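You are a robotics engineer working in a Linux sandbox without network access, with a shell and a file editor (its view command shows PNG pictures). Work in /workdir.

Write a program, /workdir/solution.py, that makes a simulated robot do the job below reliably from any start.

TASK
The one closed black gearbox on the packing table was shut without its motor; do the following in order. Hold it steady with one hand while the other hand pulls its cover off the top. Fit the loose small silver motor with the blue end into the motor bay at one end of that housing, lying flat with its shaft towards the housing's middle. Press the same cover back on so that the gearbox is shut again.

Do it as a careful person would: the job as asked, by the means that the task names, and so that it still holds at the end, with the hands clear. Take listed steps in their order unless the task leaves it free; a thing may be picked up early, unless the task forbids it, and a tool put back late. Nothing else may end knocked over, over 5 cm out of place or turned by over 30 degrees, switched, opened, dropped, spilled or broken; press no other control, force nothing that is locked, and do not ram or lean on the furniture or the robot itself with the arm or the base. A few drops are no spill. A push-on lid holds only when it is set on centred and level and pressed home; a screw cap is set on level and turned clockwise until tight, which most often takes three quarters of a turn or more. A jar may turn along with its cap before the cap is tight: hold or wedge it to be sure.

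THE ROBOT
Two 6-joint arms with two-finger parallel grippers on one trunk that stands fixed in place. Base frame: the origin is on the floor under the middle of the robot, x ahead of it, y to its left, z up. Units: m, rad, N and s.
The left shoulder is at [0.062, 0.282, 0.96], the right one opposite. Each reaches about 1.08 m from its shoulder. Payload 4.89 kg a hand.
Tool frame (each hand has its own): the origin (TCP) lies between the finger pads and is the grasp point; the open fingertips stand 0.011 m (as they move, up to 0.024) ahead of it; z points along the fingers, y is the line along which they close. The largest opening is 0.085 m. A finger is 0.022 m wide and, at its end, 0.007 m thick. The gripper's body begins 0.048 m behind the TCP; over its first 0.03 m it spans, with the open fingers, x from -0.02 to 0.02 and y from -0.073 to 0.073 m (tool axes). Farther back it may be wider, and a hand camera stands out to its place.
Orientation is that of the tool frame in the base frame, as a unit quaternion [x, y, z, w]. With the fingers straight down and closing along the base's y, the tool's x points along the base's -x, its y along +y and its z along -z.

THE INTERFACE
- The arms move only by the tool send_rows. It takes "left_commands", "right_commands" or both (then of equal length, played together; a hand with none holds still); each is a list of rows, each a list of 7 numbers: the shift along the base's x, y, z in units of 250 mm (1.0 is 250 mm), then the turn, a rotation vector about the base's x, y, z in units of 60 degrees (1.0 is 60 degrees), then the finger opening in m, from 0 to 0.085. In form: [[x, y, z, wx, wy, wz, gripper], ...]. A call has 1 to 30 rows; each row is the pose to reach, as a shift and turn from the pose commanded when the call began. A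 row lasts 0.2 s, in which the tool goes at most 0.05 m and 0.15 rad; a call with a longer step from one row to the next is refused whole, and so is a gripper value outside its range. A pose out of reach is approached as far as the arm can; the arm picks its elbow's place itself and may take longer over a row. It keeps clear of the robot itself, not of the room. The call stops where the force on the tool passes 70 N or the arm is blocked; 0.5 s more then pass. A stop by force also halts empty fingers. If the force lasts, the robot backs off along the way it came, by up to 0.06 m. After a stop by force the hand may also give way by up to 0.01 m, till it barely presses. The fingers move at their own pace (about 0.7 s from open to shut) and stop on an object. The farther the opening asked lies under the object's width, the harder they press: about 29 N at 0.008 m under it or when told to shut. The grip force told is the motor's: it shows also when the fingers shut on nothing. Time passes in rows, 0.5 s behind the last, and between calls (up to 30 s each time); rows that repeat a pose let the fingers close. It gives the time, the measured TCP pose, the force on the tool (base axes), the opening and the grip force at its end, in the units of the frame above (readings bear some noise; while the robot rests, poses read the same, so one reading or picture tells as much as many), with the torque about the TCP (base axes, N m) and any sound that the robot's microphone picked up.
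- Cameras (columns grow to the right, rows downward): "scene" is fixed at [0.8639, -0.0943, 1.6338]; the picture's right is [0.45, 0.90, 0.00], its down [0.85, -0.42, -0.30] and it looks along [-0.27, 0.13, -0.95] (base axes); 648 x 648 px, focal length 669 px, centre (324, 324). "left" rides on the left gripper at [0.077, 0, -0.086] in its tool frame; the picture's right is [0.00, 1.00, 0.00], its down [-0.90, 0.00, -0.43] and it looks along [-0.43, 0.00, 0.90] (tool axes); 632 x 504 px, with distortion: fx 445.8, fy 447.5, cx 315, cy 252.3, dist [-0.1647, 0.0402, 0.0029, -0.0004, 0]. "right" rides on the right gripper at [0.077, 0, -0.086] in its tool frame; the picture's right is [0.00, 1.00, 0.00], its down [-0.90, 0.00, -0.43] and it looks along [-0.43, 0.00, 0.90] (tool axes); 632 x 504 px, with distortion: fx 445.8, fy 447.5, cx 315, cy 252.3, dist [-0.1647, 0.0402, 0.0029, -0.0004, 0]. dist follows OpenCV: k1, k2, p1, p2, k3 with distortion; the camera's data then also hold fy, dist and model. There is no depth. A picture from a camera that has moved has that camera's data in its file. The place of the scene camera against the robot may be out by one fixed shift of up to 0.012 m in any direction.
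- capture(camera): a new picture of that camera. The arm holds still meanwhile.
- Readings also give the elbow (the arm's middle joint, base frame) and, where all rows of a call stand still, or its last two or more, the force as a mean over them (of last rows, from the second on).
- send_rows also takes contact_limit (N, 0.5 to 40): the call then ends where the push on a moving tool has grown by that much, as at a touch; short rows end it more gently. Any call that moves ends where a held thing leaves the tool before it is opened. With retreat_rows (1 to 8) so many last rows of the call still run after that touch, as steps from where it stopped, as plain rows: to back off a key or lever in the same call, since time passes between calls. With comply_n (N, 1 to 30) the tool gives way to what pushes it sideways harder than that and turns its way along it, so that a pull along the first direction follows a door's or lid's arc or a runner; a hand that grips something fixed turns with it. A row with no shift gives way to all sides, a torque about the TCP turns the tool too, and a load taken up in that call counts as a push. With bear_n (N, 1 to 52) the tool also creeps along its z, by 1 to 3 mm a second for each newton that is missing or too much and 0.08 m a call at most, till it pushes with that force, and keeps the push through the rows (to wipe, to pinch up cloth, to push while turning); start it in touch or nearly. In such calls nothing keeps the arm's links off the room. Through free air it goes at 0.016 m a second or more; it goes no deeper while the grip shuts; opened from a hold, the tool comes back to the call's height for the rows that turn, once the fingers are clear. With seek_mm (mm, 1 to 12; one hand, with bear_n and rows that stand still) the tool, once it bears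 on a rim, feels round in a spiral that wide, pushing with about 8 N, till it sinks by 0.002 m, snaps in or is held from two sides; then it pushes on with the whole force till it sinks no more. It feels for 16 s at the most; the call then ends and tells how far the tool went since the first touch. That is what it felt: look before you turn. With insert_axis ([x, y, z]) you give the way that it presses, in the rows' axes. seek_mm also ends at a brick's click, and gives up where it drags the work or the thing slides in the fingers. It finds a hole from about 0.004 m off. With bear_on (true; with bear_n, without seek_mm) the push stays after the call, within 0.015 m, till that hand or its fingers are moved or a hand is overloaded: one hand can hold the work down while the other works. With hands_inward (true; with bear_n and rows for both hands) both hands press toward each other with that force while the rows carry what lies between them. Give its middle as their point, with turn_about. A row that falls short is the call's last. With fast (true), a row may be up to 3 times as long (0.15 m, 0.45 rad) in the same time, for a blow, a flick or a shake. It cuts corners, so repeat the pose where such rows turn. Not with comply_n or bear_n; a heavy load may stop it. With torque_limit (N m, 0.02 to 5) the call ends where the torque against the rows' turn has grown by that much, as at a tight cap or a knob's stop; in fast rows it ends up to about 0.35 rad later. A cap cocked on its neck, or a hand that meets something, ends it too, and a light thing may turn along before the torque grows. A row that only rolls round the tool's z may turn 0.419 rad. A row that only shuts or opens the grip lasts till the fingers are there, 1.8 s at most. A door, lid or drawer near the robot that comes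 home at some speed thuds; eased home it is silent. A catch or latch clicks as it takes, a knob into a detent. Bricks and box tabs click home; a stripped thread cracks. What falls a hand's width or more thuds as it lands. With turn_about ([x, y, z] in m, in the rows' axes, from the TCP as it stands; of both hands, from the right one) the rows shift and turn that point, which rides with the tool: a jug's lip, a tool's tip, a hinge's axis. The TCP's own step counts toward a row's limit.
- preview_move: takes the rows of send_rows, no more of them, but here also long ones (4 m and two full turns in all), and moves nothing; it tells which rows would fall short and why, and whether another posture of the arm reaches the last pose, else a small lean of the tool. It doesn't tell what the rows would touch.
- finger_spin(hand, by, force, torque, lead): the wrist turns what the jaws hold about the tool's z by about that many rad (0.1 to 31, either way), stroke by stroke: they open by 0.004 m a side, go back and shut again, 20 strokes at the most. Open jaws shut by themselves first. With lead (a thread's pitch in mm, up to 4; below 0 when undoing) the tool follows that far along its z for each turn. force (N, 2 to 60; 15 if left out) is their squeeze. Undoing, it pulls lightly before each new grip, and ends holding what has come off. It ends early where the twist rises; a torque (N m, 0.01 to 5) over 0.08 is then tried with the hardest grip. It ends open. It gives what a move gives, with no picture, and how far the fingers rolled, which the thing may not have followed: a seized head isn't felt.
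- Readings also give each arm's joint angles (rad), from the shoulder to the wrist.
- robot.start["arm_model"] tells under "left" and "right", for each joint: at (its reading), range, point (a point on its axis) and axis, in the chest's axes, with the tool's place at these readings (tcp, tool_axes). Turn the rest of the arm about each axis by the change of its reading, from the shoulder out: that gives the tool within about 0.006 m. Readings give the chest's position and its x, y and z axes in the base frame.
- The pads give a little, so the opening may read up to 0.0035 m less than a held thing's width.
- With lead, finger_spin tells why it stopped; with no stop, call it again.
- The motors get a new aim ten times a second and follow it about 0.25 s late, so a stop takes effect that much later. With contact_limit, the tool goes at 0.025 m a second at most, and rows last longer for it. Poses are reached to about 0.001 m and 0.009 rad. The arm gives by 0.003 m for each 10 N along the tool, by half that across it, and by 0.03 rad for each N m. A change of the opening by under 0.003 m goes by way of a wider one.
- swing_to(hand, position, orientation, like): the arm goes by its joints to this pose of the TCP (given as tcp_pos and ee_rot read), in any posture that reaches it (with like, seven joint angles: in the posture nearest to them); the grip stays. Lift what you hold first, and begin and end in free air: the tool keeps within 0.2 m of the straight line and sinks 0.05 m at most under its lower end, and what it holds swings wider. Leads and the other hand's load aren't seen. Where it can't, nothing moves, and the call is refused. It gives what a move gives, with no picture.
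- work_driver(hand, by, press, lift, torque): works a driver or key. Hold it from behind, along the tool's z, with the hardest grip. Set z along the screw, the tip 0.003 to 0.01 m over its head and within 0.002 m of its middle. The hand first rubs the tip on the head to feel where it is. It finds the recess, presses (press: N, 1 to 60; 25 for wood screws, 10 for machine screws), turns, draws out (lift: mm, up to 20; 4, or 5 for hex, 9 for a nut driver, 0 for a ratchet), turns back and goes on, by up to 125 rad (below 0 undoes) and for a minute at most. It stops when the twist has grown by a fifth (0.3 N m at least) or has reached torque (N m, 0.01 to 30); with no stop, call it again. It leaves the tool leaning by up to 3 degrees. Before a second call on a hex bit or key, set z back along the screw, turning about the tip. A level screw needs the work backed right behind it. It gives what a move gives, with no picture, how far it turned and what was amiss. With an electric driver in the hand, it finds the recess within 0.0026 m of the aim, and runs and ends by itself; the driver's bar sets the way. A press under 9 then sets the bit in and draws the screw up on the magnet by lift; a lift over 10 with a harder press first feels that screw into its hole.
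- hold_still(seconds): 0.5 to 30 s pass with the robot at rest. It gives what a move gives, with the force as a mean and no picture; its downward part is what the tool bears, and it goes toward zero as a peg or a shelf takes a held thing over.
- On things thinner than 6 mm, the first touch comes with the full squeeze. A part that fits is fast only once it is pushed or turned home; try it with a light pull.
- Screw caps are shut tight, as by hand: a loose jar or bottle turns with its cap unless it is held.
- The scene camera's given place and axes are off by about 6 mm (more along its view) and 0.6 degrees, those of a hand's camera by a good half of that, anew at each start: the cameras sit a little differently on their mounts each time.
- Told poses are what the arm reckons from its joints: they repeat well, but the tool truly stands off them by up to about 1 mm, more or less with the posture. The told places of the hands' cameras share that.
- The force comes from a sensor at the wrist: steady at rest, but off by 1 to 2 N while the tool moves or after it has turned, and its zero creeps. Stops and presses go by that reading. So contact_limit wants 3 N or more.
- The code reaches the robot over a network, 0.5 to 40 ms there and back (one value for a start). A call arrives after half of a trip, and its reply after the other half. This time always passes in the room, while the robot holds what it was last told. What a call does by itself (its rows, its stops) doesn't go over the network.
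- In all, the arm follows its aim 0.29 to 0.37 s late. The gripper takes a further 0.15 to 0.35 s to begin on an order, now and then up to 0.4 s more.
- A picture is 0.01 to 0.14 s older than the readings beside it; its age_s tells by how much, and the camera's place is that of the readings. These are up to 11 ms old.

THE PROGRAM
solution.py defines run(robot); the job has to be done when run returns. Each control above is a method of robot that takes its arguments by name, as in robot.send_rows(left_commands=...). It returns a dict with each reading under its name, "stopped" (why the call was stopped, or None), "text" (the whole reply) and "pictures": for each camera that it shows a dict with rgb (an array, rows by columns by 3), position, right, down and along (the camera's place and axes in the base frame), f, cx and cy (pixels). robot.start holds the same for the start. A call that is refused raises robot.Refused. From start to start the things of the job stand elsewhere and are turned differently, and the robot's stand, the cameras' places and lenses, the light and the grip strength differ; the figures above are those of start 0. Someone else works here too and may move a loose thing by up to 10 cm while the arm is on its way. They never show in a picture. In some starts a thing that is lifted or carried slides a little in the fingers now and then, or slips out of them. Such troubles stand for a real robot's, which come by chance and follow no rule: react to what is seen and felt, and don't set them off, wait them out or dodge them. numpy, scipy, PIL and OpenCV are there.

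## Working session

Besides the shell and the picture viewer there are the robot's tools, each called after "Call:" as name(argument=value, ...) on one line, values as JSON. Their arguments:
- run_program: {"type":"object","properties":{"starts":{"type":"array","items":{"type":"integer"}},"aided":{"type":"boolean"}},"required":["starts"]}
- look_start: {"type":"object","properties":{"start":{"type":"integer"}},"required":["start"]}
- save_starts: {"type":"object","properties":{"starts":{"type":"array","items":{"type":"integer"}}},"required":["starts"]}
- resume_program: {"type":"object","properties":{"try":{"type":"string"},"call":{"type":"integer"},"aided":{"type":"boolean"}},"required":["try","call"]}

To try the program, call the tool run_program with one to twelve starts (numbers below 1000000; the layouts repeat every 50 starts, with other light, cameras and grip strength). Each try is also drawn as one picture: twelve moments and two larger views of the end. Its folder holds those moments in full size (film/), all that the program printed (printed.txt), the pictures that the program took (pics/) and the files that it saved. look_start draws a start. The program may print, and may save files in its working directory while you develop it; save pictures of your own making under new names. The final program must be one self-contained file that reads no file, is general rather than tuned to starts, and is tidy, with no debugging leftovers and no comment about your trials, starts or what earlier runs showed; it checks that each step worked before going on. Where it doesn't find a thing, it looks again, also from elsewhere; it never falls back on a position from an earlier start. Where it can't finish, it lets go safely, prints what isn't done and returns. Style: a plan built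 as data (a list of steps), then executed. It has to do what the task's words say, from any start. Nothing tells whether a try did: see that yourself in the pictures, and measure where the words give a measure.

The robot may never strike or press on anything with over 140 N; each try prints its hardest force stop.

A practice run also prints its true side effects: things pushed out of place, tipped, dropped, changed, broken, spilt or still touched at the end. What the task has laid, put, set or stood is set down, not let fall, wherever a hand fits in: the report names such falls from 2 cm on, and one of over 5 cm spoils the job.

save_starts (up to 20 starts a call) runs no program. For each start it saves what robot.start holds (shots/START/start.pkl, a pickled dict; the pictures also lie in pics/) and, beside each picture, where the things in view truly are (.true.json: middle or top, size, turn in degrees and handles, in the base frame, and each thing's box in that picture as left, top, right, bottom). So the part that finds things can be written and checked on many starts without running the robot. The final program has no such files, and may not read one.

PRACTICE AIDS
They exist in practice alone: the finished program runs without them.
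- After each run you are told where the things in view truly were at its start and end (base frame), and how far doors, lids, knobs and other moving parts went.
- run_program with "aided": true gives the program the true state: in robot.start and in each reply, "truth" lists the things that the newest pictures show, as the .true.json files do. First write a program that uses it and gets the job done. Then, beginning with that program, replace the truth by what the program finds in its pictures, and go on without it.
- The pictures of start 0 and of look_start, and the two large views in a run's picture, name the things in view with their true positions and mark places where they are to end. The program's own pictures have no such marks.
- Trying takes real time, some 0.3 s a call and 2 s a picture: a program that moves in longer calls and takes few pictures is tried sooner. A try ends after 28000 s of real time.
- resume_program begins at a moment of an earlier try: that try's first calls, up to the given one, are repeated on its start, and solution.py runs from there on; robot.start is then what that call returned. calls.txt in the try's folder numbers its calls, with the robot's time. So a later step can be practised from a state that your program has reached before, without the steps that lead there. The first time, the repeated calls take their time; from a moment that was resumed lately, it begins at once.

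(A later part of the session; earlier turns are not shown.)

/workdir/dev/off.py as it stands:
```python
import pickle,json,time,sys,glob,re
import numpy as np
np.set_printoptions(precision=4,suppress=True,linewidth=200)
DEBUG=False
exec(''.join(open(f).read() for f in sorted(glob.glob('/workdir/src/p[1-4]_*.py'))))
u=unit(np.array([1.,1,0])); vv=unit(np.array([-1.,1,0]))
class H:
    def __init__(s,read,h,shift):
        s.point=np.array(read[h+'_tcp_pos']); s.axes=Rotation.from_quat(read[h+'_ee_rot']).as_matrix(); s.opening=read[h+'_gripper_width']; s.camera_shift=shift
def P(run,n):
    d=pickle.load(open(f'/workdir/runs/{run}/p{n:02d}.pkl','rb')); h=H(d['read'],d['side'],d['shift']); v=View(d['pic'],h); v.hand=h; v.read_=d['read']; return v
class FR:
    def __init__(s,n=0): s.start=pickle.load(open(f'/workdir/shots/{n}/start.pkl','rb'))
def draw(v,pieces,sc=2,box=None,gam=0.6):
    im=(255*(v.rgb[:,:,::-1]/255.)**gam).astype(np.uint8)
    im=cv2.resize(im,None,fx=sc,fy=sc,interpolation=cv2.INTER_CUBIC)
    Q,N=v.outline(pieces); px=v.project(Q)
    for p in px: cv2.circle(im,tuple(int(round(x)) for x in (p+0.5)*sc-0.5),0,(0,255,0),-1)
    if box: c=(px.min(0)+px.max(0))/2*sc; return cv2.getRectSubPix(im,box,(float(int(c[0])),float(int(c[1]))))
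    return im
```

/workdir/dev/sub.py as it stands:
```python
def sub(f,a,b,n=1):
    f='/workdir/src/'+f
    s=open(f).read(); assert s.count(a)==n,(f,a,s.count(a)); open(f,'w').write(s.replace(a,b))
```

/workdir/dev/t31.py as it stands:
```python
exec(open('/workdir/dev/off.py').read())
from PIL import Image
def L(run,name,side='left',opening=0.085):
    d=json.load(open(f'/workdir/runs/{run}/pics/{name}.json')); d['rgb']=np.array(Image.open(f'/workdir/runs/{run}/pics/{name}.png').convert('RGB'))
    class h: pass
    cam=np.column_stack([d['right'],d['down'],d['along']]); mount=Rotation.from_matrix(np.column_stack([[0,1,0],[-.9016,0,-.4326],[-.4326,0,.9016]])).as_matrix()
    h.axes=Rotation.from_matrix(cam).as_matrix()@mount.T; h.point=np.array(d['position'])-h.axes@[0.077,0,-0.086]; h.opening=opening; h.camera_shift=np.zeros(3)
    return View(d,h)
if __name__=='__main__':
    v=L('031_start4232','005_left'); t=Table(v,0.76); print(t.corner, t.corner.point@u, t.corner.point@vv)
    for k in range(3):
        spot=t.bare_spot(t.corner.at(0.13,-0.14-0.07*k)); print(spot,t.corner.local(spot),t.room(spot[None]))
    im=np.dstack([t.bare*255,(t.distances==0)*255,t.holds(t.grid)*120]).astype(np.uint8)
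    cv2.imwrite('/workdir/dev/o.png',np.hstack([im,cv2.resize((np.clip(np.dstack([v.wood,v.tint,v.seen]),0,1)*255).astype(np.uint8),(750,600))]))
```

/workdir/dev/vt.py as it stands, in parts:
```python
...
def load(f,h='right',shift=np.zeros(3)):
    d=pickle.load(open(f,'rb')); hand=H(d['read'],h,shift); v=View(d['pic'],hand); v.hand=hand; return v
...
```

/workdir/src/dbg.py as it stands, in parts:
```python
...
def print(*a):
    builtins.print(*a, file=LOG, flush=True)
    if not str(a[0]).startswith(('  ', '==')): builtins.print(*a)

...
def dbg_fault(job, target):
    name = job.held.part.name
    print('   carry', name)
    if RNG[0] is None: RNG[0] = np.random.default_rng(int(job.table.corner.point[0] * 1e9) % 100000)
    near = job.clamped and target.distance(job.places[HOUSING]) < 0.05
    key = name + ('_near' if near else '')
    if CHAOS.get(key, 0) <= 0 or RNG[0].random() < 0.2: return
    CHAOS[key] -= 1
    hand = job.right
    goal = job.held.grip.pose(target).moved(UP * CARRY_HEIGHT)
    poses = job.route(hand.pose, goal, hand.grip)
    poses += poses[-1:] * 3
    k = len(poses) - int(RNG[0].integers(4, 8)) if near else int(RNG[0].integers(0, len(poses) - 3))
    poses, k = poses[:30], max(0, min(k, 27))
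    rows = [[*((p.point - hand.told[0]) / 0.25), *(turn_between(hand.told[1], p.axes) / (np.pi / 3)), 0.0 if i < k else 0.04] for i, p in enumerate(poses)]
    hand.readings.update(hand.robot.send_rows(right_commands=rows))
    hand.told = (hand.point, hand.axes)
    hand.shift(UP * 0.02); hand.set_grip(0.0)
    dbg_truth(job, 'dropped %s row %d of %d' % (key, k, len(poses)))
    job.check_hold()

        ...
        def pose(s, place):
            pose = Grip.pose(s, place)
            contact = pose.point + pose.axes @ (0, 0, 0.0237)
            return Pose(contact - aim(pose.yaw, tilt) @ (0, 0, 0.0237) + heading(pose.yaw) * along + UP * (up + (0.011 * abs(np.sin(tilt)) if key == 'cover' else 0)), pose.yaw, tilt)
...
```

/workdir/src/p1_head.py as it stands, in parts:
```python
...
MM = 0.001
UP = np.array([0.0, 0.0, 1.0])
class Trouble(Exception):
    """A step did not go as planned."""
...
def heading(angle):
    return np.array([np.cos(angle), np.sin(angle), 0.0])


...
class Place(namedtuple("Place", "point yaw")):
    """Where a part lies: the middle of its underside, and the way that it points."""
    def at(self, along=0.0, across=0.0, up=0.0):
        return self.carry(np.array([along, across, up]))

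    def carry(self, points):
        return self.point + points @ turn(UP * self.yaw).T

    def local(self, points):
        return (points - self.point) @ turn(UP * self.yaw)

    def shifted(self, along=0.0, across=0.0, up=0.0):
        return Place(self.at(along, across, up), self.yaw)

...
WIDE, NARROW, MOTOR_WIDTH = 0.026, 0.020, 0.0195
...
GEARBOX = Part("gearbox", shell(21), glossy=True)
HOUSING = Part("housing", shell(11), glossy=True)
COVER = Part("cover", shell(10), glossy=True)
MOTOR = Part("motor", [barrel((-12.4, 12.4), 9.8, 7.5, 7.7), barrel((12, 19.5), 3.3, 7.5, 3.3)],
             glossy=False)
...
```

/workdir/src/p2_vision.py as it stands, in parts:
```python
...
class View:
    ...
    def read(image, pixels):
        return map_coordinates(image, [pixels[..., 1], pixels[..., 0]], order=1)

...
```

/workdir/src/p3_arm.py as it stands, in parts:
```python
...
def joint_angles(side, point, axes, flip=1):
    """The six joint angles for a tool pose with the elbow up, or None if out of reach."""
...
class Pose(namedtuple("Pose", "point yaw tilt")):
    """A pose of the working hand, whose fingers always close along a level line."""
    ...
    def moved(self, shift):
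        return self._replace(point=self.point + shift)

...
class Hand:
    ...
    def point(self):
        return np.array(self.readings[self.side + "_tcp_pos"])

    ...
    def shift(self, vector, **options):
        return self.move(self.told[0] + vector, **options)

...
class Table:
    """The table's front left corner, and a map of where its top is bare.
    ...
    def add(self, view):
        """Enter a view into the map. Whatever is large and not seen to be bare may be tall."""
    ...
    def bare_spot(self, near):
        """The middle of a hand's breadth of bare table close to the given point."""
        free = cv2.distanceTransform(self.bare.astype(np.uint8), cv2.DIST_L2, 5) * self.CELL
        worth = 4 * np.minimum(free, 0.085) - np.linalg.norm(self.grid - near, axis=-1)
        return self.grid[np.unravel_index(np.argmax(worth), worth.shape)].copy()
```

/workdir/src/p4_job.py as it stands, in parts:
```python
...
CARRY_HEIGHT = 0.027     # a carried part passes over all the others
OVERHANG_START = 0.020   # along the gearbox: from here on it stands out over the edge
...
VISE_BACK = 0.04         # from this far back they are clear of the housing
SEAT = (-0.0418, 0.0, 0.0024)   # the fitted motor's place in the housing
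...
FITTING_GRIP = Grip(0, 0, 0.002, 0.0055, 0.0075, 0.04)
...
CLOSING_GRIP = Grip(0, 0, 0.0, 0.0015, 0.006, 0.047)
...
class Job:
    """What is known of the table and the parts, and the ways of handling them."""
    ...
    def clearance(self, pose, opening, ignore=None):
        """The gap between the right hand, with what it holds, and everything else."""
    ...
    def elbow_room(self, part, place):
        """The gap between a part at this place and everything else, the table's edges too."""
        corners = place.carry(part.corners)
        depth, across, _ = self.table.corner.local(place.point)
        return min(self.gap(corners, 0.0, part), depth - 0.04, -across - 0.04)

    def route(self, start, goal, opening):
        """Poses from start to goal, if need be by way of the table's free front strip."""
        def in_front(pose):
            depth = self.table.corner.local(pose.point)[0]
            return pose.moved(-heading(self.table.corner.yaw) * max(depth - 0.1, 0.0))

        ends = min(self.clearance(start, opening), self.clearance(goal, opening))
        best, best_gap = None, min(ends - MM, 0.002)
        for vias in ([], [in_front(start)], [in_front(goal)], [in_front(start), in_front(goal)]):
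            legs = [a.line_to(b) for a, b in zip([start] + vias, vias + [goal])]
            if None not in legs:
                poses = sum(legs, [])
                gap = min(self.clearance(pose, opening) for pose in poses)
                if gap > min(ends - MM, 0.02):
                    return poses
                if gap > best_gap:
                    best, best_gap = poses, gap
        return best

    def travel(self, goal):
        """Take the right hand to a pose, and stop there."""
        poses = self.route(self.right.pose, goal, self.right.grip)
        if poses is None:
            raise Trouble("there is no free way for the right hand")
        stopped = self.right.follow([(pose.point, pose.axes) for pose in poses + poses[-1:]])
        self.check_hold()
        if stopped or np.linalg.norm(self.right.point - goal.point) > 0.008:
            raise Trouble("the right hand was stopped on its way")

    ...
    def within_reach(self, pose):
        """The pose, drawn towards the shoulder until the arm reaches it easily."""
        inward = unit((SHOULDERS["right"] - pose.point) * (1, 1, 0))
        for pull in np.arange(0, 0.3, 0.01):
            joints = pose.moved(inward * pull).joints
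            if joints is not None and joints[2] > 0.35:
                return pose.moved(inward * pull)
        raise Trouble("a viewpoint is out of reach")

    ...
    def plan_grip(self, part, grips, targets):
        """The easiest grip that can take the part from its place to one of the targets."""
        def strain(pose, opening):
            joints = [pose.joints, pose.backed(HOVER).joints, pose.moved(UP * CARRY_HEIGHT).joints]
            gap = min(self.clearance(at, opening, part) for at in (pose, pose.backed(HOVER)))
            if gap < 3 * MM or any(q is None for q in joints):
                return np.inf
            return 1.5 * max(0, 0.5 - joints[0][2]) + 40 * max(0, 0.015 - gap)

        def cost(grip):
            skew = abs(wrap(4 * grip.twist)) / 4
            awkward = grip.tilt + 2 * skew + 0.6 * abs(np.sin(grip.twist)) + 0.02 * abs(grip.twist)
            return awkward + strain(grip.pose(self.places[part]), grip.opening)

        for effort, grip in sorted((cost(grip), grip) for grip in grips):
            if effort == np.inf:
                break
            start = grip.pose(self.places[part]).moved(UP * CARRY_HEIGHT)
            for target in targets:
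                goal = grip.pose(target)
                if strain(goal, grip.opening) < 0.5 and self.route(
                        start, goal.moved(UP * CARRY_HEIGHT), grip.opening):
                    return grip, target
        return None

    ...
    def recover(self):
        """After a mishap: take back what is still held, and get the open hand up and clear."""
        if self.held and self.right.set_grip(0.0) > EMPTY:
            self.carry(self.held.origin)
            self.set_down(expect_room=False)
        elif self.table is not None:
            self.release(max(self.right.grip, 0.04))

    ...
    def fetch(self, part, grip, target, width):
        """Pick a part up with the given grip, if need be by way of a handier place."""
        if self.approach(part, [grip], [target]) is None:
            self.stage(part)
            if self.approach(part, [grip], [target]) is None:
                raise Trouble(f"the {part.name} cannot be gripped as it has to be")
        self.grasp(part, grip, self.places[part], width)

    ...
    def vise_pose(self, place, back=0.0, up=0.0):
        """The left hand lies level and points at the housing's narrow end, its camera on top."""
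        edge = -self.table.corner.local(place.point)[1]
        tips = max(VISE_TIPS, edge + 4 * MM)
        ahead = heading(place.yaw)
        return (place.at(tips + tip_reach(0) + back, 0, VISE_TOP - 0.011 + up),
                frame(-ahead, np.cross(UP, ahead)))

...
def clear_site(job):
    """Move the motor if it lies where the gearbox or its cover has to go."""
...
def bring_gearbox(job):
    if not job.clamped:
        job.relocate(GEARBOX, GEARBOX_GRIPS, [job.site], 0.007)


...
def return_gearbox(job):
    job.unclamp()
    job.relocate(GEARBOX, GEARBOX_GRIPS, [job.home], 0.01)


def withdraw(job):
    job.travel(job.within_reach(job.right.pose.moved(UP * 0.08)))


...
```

View /workdir/dev/o.png

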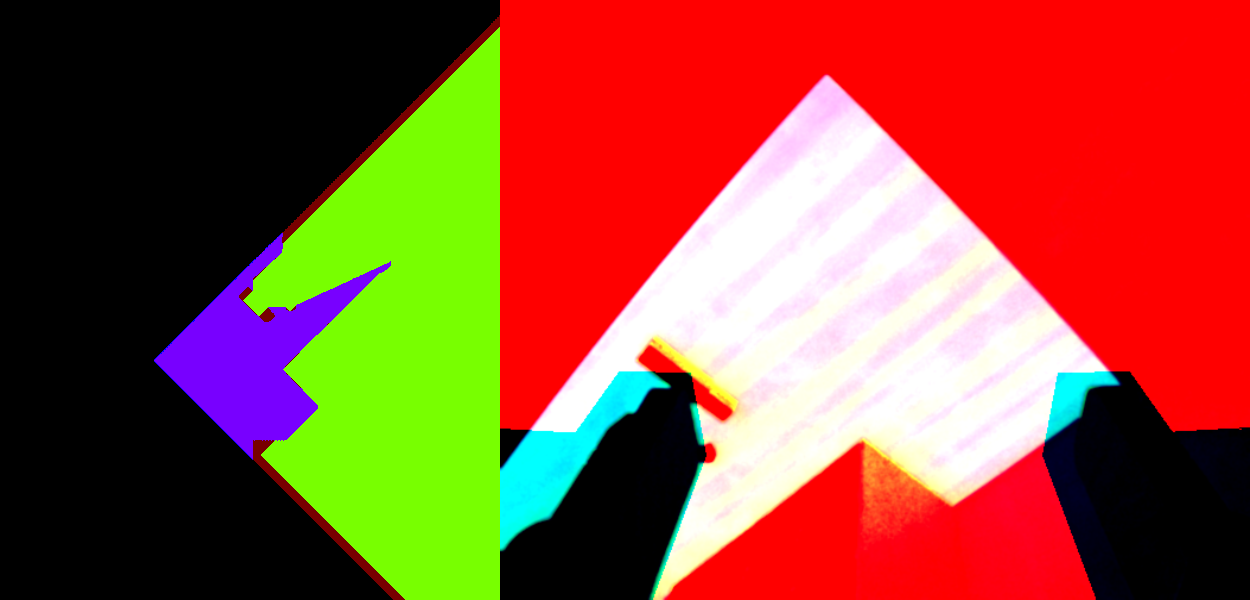

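```bash
cd /workdir && python3 - <<'EOF'
import sys; sys.path.insert(0,'dev')
from sub import sub
sub('p4_job.py','''    def route(self, start, goal, opening):
        """Poses from start to goal, if need be by way of the table's free front strip."""
        def in_front(pose):
            depth = self.table.corner.local(pose.point)[0]
            return pose.moved(-heading(self.table.corner.yaw) * max(depth - 0.1, 0.0))

        ends = min(self.clearance(start, opening), self.clearance(goal, opening))
        best, best_gap = None, min(ends - MM, 0.002)
        for vias in ([], [in_front(start)], [in_front(goal)], [in_front(start), in_front(goal)]):
''','''    def detours(self, start, goal, loaded):
        """Straight on, by the table's front strip or, with an empty hand, over everything."""
        def in_front(pose):
            depth = self.table.corner.local(pose.point)[0]
            return pose.moved(-heading(self.table.corner.yaw) * max(depth - 0.1, 0.0))

        def above(pose):
            height = self.table.corner.local(pose.point)[2]
            return self.within_reach(pose.moved(UP * (Table.TALLEST + 0.06 - height)))

        yield from ([], [in_front(start)], [in_front(goal)], [in_front(start), in_front(goal)])
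        if not loaded:
            yield [above(start), above(goal)]

    def route(self, start, goal, opening, loaded):
        """Poses from start to goal that keep clear of things, or None."""
        ends = min(self.clearance(start, opening), self.clearance(goal, opening))
        best, best_gap = None, min(ends - MM, 0.002)
        for vias in self.detours(start, goal, loaded):
''')
sub('p4_job.py','poses = self.route(self.right.pose, goal, self.right.grip)','poses = self.route(self.right.pose, goal, self.right.grip, self.held is not None)')
sub('p4_job.py','start, goal.moved(UP * CARRY_HEIGHT), grip.opening):','start, goal.moved(UP * CARRY_HEIGHT), grip.opening, loaded=True):')
sub('p4_job.py','raise Trouble("a viewpoint is out of reach")','raise Trouble("a pose is out of the right arm\'s reach")')
sub('dbg.py','job.route(hand.pose, goal, hand.grip)','job.route(hand.pose, goal, hand.grip, True)')
EOF
cat > dev/t33.py <<'EOF'
__name__='x'
exec(open('/workdir/dev/t31.py').read())
import os
S=np.array([FR(n).start['right_tcp_pos'] for n in range(40)]); print(S.min(0),S.max(0)); SL=np.array([FR(n).start['left_tcp_pos'] for n in range(40)]); print(SL.min(0),SL.max(0))
print('rots',{tuple(np.round(FR(n).start['right_ee_rot'],2)) for n in range(40)})
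rng=np.random.default_rng(0); stat={}
for r in sorted(glob.glob('/workdir/runs/02[189]_*')+glob.glob('/workdir/runs/03[01]_*')):
    run=os.path.basename(r)
    v=P(run,1) if os.path.exists(r+'/p01.pkl') else L(run,'005_left')
    t=Table(v,0.76); job=Job(FR(0)); job.table=t; job.left.readings['left_tcp_pos']=list(t.corner.at(0.2,0.15,0.35))
    res=[]
    for k in range(6):
        p=rng.uniform(S.min(0)-.02,S.max(0)+.02); start=Pose(np.array([p[0],p[1],1.15]),0,0)
        if start.joints is None: res.append('unreach%s'%p[:2].round(2)); continue
        spot=t.bare_spot(t.corner.at(0.13,-0.14-0.07*(k%3==2))); yaw=t.corner.yaw+np.pi/2
        goal=job.within_reach(Pose(spot+UP*0.2,yaw,0))
        low=job.route(start,goal,.085,True); a=job.route(start,goal,.085,False); b=job.route(goal,Pose(spot+UP*.05,yaw,0),.085,False)
        res.append('FAIL' if a is None or b is None else ('ok' if low else 'high'))
    for x in res: stat[x[:7]]=stat.get(x[:7],0)+1
    if 'FAIL' in res or 'high' in res: print(run,res)
print(stat)
EOF
python3 dev/t33.py
```

```text
[ 0.4816 -0.496   0.9741] [ 0.7306 -0.1279  1.078 ]
[0.5126 0.0471 0.973 ] [0.7206 0.3477 1.0796]
rots {(np.float64(0.0), np.float64(1.0), np.float64(0.0), np.float64(0.0))}
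021_start24 ['ok', 'ok', 'high', 'ok', 'ok', 'high']
028_start1002 ['ok', 'ok', 'ok', 'ok', 'high', 'ok']
028_start1054 ['ok', 'ok', 'high', 'ok', 'ok', 'high']
028_start1158 ['high', 'ok', 'high', 'ok', 'ok', 'high']
028_start1210 ['high', 'ok', 'ok', 'ok', 'ok', 'ok']
028_start1264 ['ok', 'ok', 'ok', 'ok', 'ok', 'high']
028_start1316 ['high', 'ok', 'high', 'ok', 'ok', 'ok']
028_start1368 ['ok', 'ok', 'high', 'high', 'high', 'high']
029_start2020 ['ok', 'ok', 'ok', 'high', 'high', 'high']
029_start2123 ['ok', 'ok', 'high', 'ok', 'ok', 'ok']
030_start3128 ['high', 'ok', 'high', 'high', 'ok', 'high']
031_start4067 ['ok', 'ok', 'high', 'high', 'ok', 'high']Traceback (most recent call last):
  File "/workdir/dev/t33.py", line 9, in <module>
    v=P(run,1) if os.path.exists(r+'/p01.pkl') else L(run,'005_left')
                                                    ~^^^^^^^^^^^^^^^^
  File "<string>", line 4, in L
FileNotFoundError: [Errno 2] No such file or directory: '/workdir/runs/031_start4119/pics/005_left.json'
```

```bash
cd /workdir && sed -i "s/else L(run,'005_left')/else L(run,os.path.basename(sorted(glob.glob(r+'\/pics\/*_left.json'))[1])[:-5])/; s/if 'FAIL' in res or 'high' in res/if 'FAIL' in res/; s/range(6):/range(15):/" dev/t33.py && python3 dev/t33.py
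```

```text
[ 0.4816 -0.496   0.9741] [ 0.7306 -0.1279  1.078 ]
[0.5126 0.0471 0.973 ] [0.7206 0.3477 1.0796]
rots {(np.float64(0.0), np.float64(1.0), np.float64(0.0), np.float64(0.0))}
{'ok': 461, 'high': 64}
```

```bash
cd /workdir; cat > dev/dry.py <<'EOF'
__name__='x'
exec(open('/workdir/dev/t31.py').read())
import os, collections, copy, multiprocessing as mp
class FH(Hand):
    def follow(s,path,**k):
        for p,a in path:
            if s.side=='right' and joint_angles('right',p,a) is None: s.log.append('unreachable:'+sys._getframe(2).f_code.co_name+'/'+sys._getframe(3).f_code.co_name); break
        p,a=path[-1]; s.readings[s.side+'_tcp_pos']=list(p); s.readings[s.side+'_ee_rot']=Rotation.from_matrix(a).as_quat(); s.told=path[-1]; return False
    def set_grip(s,o): s.grip=o; s.readings[s.side+'_gripper_width']=max(o,s.width); return s.opening
    def feel(s,v): s.shift(v*0.5); return True
class FJ(Job):
    def look_for(s,part):
        if part not in s.places: return s.search(part)
        s.places[part]=s.true[part]; return s.true[part]
    def search(s,part):
        c=s.table.corner; s.right.set_grip(.085)
        for d,a in ((0.02,-0.2),(0.02,-0.45),(0.02,-0.68),(0.1,-0.55),(0.1,-0.32),(0.1,-0.1))[:s.n]: s.travel(s.within_reach(Pose(c.at(d,a,0.3),c.yaw,0.15)))
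        s.places[part]=s.true[part]; return s.true[part]
    def grasp(s,part,grip,place,width=None):
        s.right.width=width or 0.0195; Job.grasp(s,part,grip,place,width)
    def release(s,opening=None):
        h=s.held; s.right.width=0; Job.release(s,opening)
        if h: s.true[h.part]=s.places[h.part]
    def drag(s,part,place):
        s.right.log.append('drag '+part.name); Job.drag(s,part,place); s.true[part]=s.places[part]
def one(args):
    run,move,N=args; n=int(run.split('start')[1])%50
    t=Table(P(run,1),0.76)
    for k in (4,5,6): t.add(P(run,k))
    rng=np.random.default_rng(n); out=[]
    for trial in range(N):
        m=n if move else rng.integers(40)
        T=LAY[m]; job=FJ(FR0); job.table=t; log=[]
        for side in ('left','right'):
            h=FH(None,side,job.right.readings); h.width=0; h.log=log; setattr(job,side,h)
        depth=np.clip(0.585-t.corner.point@heading(t.corner.yaw),0.14,0.24); job.site=Place(t.corner.at(depth,-OVERHANG_START),t.corner.yaw+np.pi/2)
        job.left.follow([job.vise_pose(job.site,back=VISE_BACK)]); job.left.set_grip(.045)
        job.true={p:Place(t.corner.at(*T[p.name][:2]),T[p.name][2]) for p in (GEARBOX,MOTOR)}; job.places=dict(job.true)
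        if move:
            part=(GEARBOX,MOTOR)[trial%2]
            for _ in range(99):
                q=Place(job.true[part].point+rng.uniform(.03,.1)*heading(rng.uniform(0,7)),job.true[part].yaw+rng.uniform(-.5,.5))
                if job.elbow_room(part,q)>0.025: job.true[part]=q; break
            job.places=dict(job.true)
        else: job.true[MOTOR]=job.places[MOTOR]=Place(job.true[MOTOR].point,rng.uniform(0,6.28))
        desc={p.name:(t.corner.local(q.point)[:2].round(3).tolist(),int(np.degrees(q.yaw))) for p,q in job.true.items()}
        job.n=int(rng.integers(1,7)); p=job.within_reach(Pose(t.corner.at(0.02,-0.68,0.3),t.corner.yaw,0.15)); job.right.follow([(p.point,p.axes)])
        def s_hold():
            job.look=None; job.travel(Pose(job.site.at(0.02,0,0.065),job.site.yaw,0)); job.places[HOUSING]=job.places.pop(GEARBOX); job.left.follow([job.vise_pose(job.site)])
            job.true[COVER]=job.places[COVER]=job.site.shifted(-0.048,0.065)
        def s_motor():
            job.fetch(MOTOR,FITTING_GRIP,job.site.shifted(SEAT[0]-.0035,0,0.015),MOTOR_WIDTH); job.carry(job.site.shifted(SEAT[0]-.0035)); job.release(); job.places.pop(MOTOR); job.motor_fitted=True
        def s_cover():
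            job.fetch(COVER,CLOSING_GRIP,job.site.shifted(up=.026),WIDE); job.carry(job.site.shifted(-.015)); job.release(); job.places.pop(COVER)
        steps=[lambda:clear_site(job),lambda:bring_gearbox(job),s_hold,s_motor,s_cover,lambda:return_gearbox(job),lambda:withdraw(job)]
        i=f=0
        while i<len(steps) and f<5:
            try: steps[i](); i+=1
            except Trouble as e:
                log.append('%d %s'%(i,e)); f+=1
                try: job.recover()
                except Trouble as e: log.append('rec '+str(e))
                if i==1: i=0
        out.append((i==len(steps),tuple(dict.fromkeys(log)),run,desc,float((t.corner.point@u).round(2)),float((t.corner.point@vv).round(2))))
    return out
FR0=FR(0); LAY={}
for n in range(40):
    T={}
    for j in glob.glob('/workdir/shots/%d/pics/*.true.json'%n):
        d=json.load(open(j)); d=d if isinstance(d,list) else d.get('things',d)
        for x in d: T[x['name']]=x
    cab=np.array(next(x for k,x in T.items() if k.endswith('left spares cabinet drawer'))['centre'])
    corner=Place(np.array([*(cab[:2]-[0.4695,0.0375]),0.76]),np.pi/4)
    LAY[n]={k:(*corner.local(np.array(T[name]['centre']))[:2],np.radians(T[name]['yaw'])) for k,name in (('gearbox','closed gearbox'),('motor','toy motor'))}
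move=int(sys.argv[1]); N=int(sys.argv[2])
runs=[os.path.basename(r) for r in sorted(glob.glob('/workdir/runs/02[189]_*')+glob.glob('/workdir/runs/030_*'))]
sys.modules['x']=sys.modules['__main__']
with mp.get_context('fork').Pool(os.cpu_count()) as pool: R=sum(pool.map(one,[(r,move,N) for r in runs]),[])
print(len(R),'trials',sum(r[0] for r in R),'ok')
C=collections.Counter((r[0],r[1]) for r in R)
for k,c in C.most_common(12):
    ex=next(r for r in R if (r[0],r[1])==k); print(c,k,ex[2:] if k[1] else '')
EOF
nproc; time timeout 560 python3 dev/dry.py 0 8 2>&1 | tail -14 | cut -c1-420
```

```text
2
192 trials 192 ok
192 (True, ()) 
real	0m42.823s
user	1m21.198s
sys	0m1.953s
```

```bash
cd /workdir && cat build.sh && timeout 550 python3 dev/dry.py 1 12 2>&1 | tail -30
```

```text
#!/bin/bash
# build.sh [final]
cd /workdir
if [ "$1" = final ]; then cat src/p[1-4]_*.py | grep -v 'if DEBUG' > solution.py; else cat src/p[1-4]_*.py src/dbg.py > solution.py; fi
python3 -c "import ast;ast.parse(open('solution.py').read())" && wc -l solution.py
288 trials 288 ok
287 (True, ()) 
1 (True, ('drag gearbox', '1 the gearbox could not be gripped where it lay')) ('028_start1368', {'gearbox': ([0.179, -0.396], 17), 'motor': ([0.151, -0.419], -128)}, 0.4, -0.21)
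```

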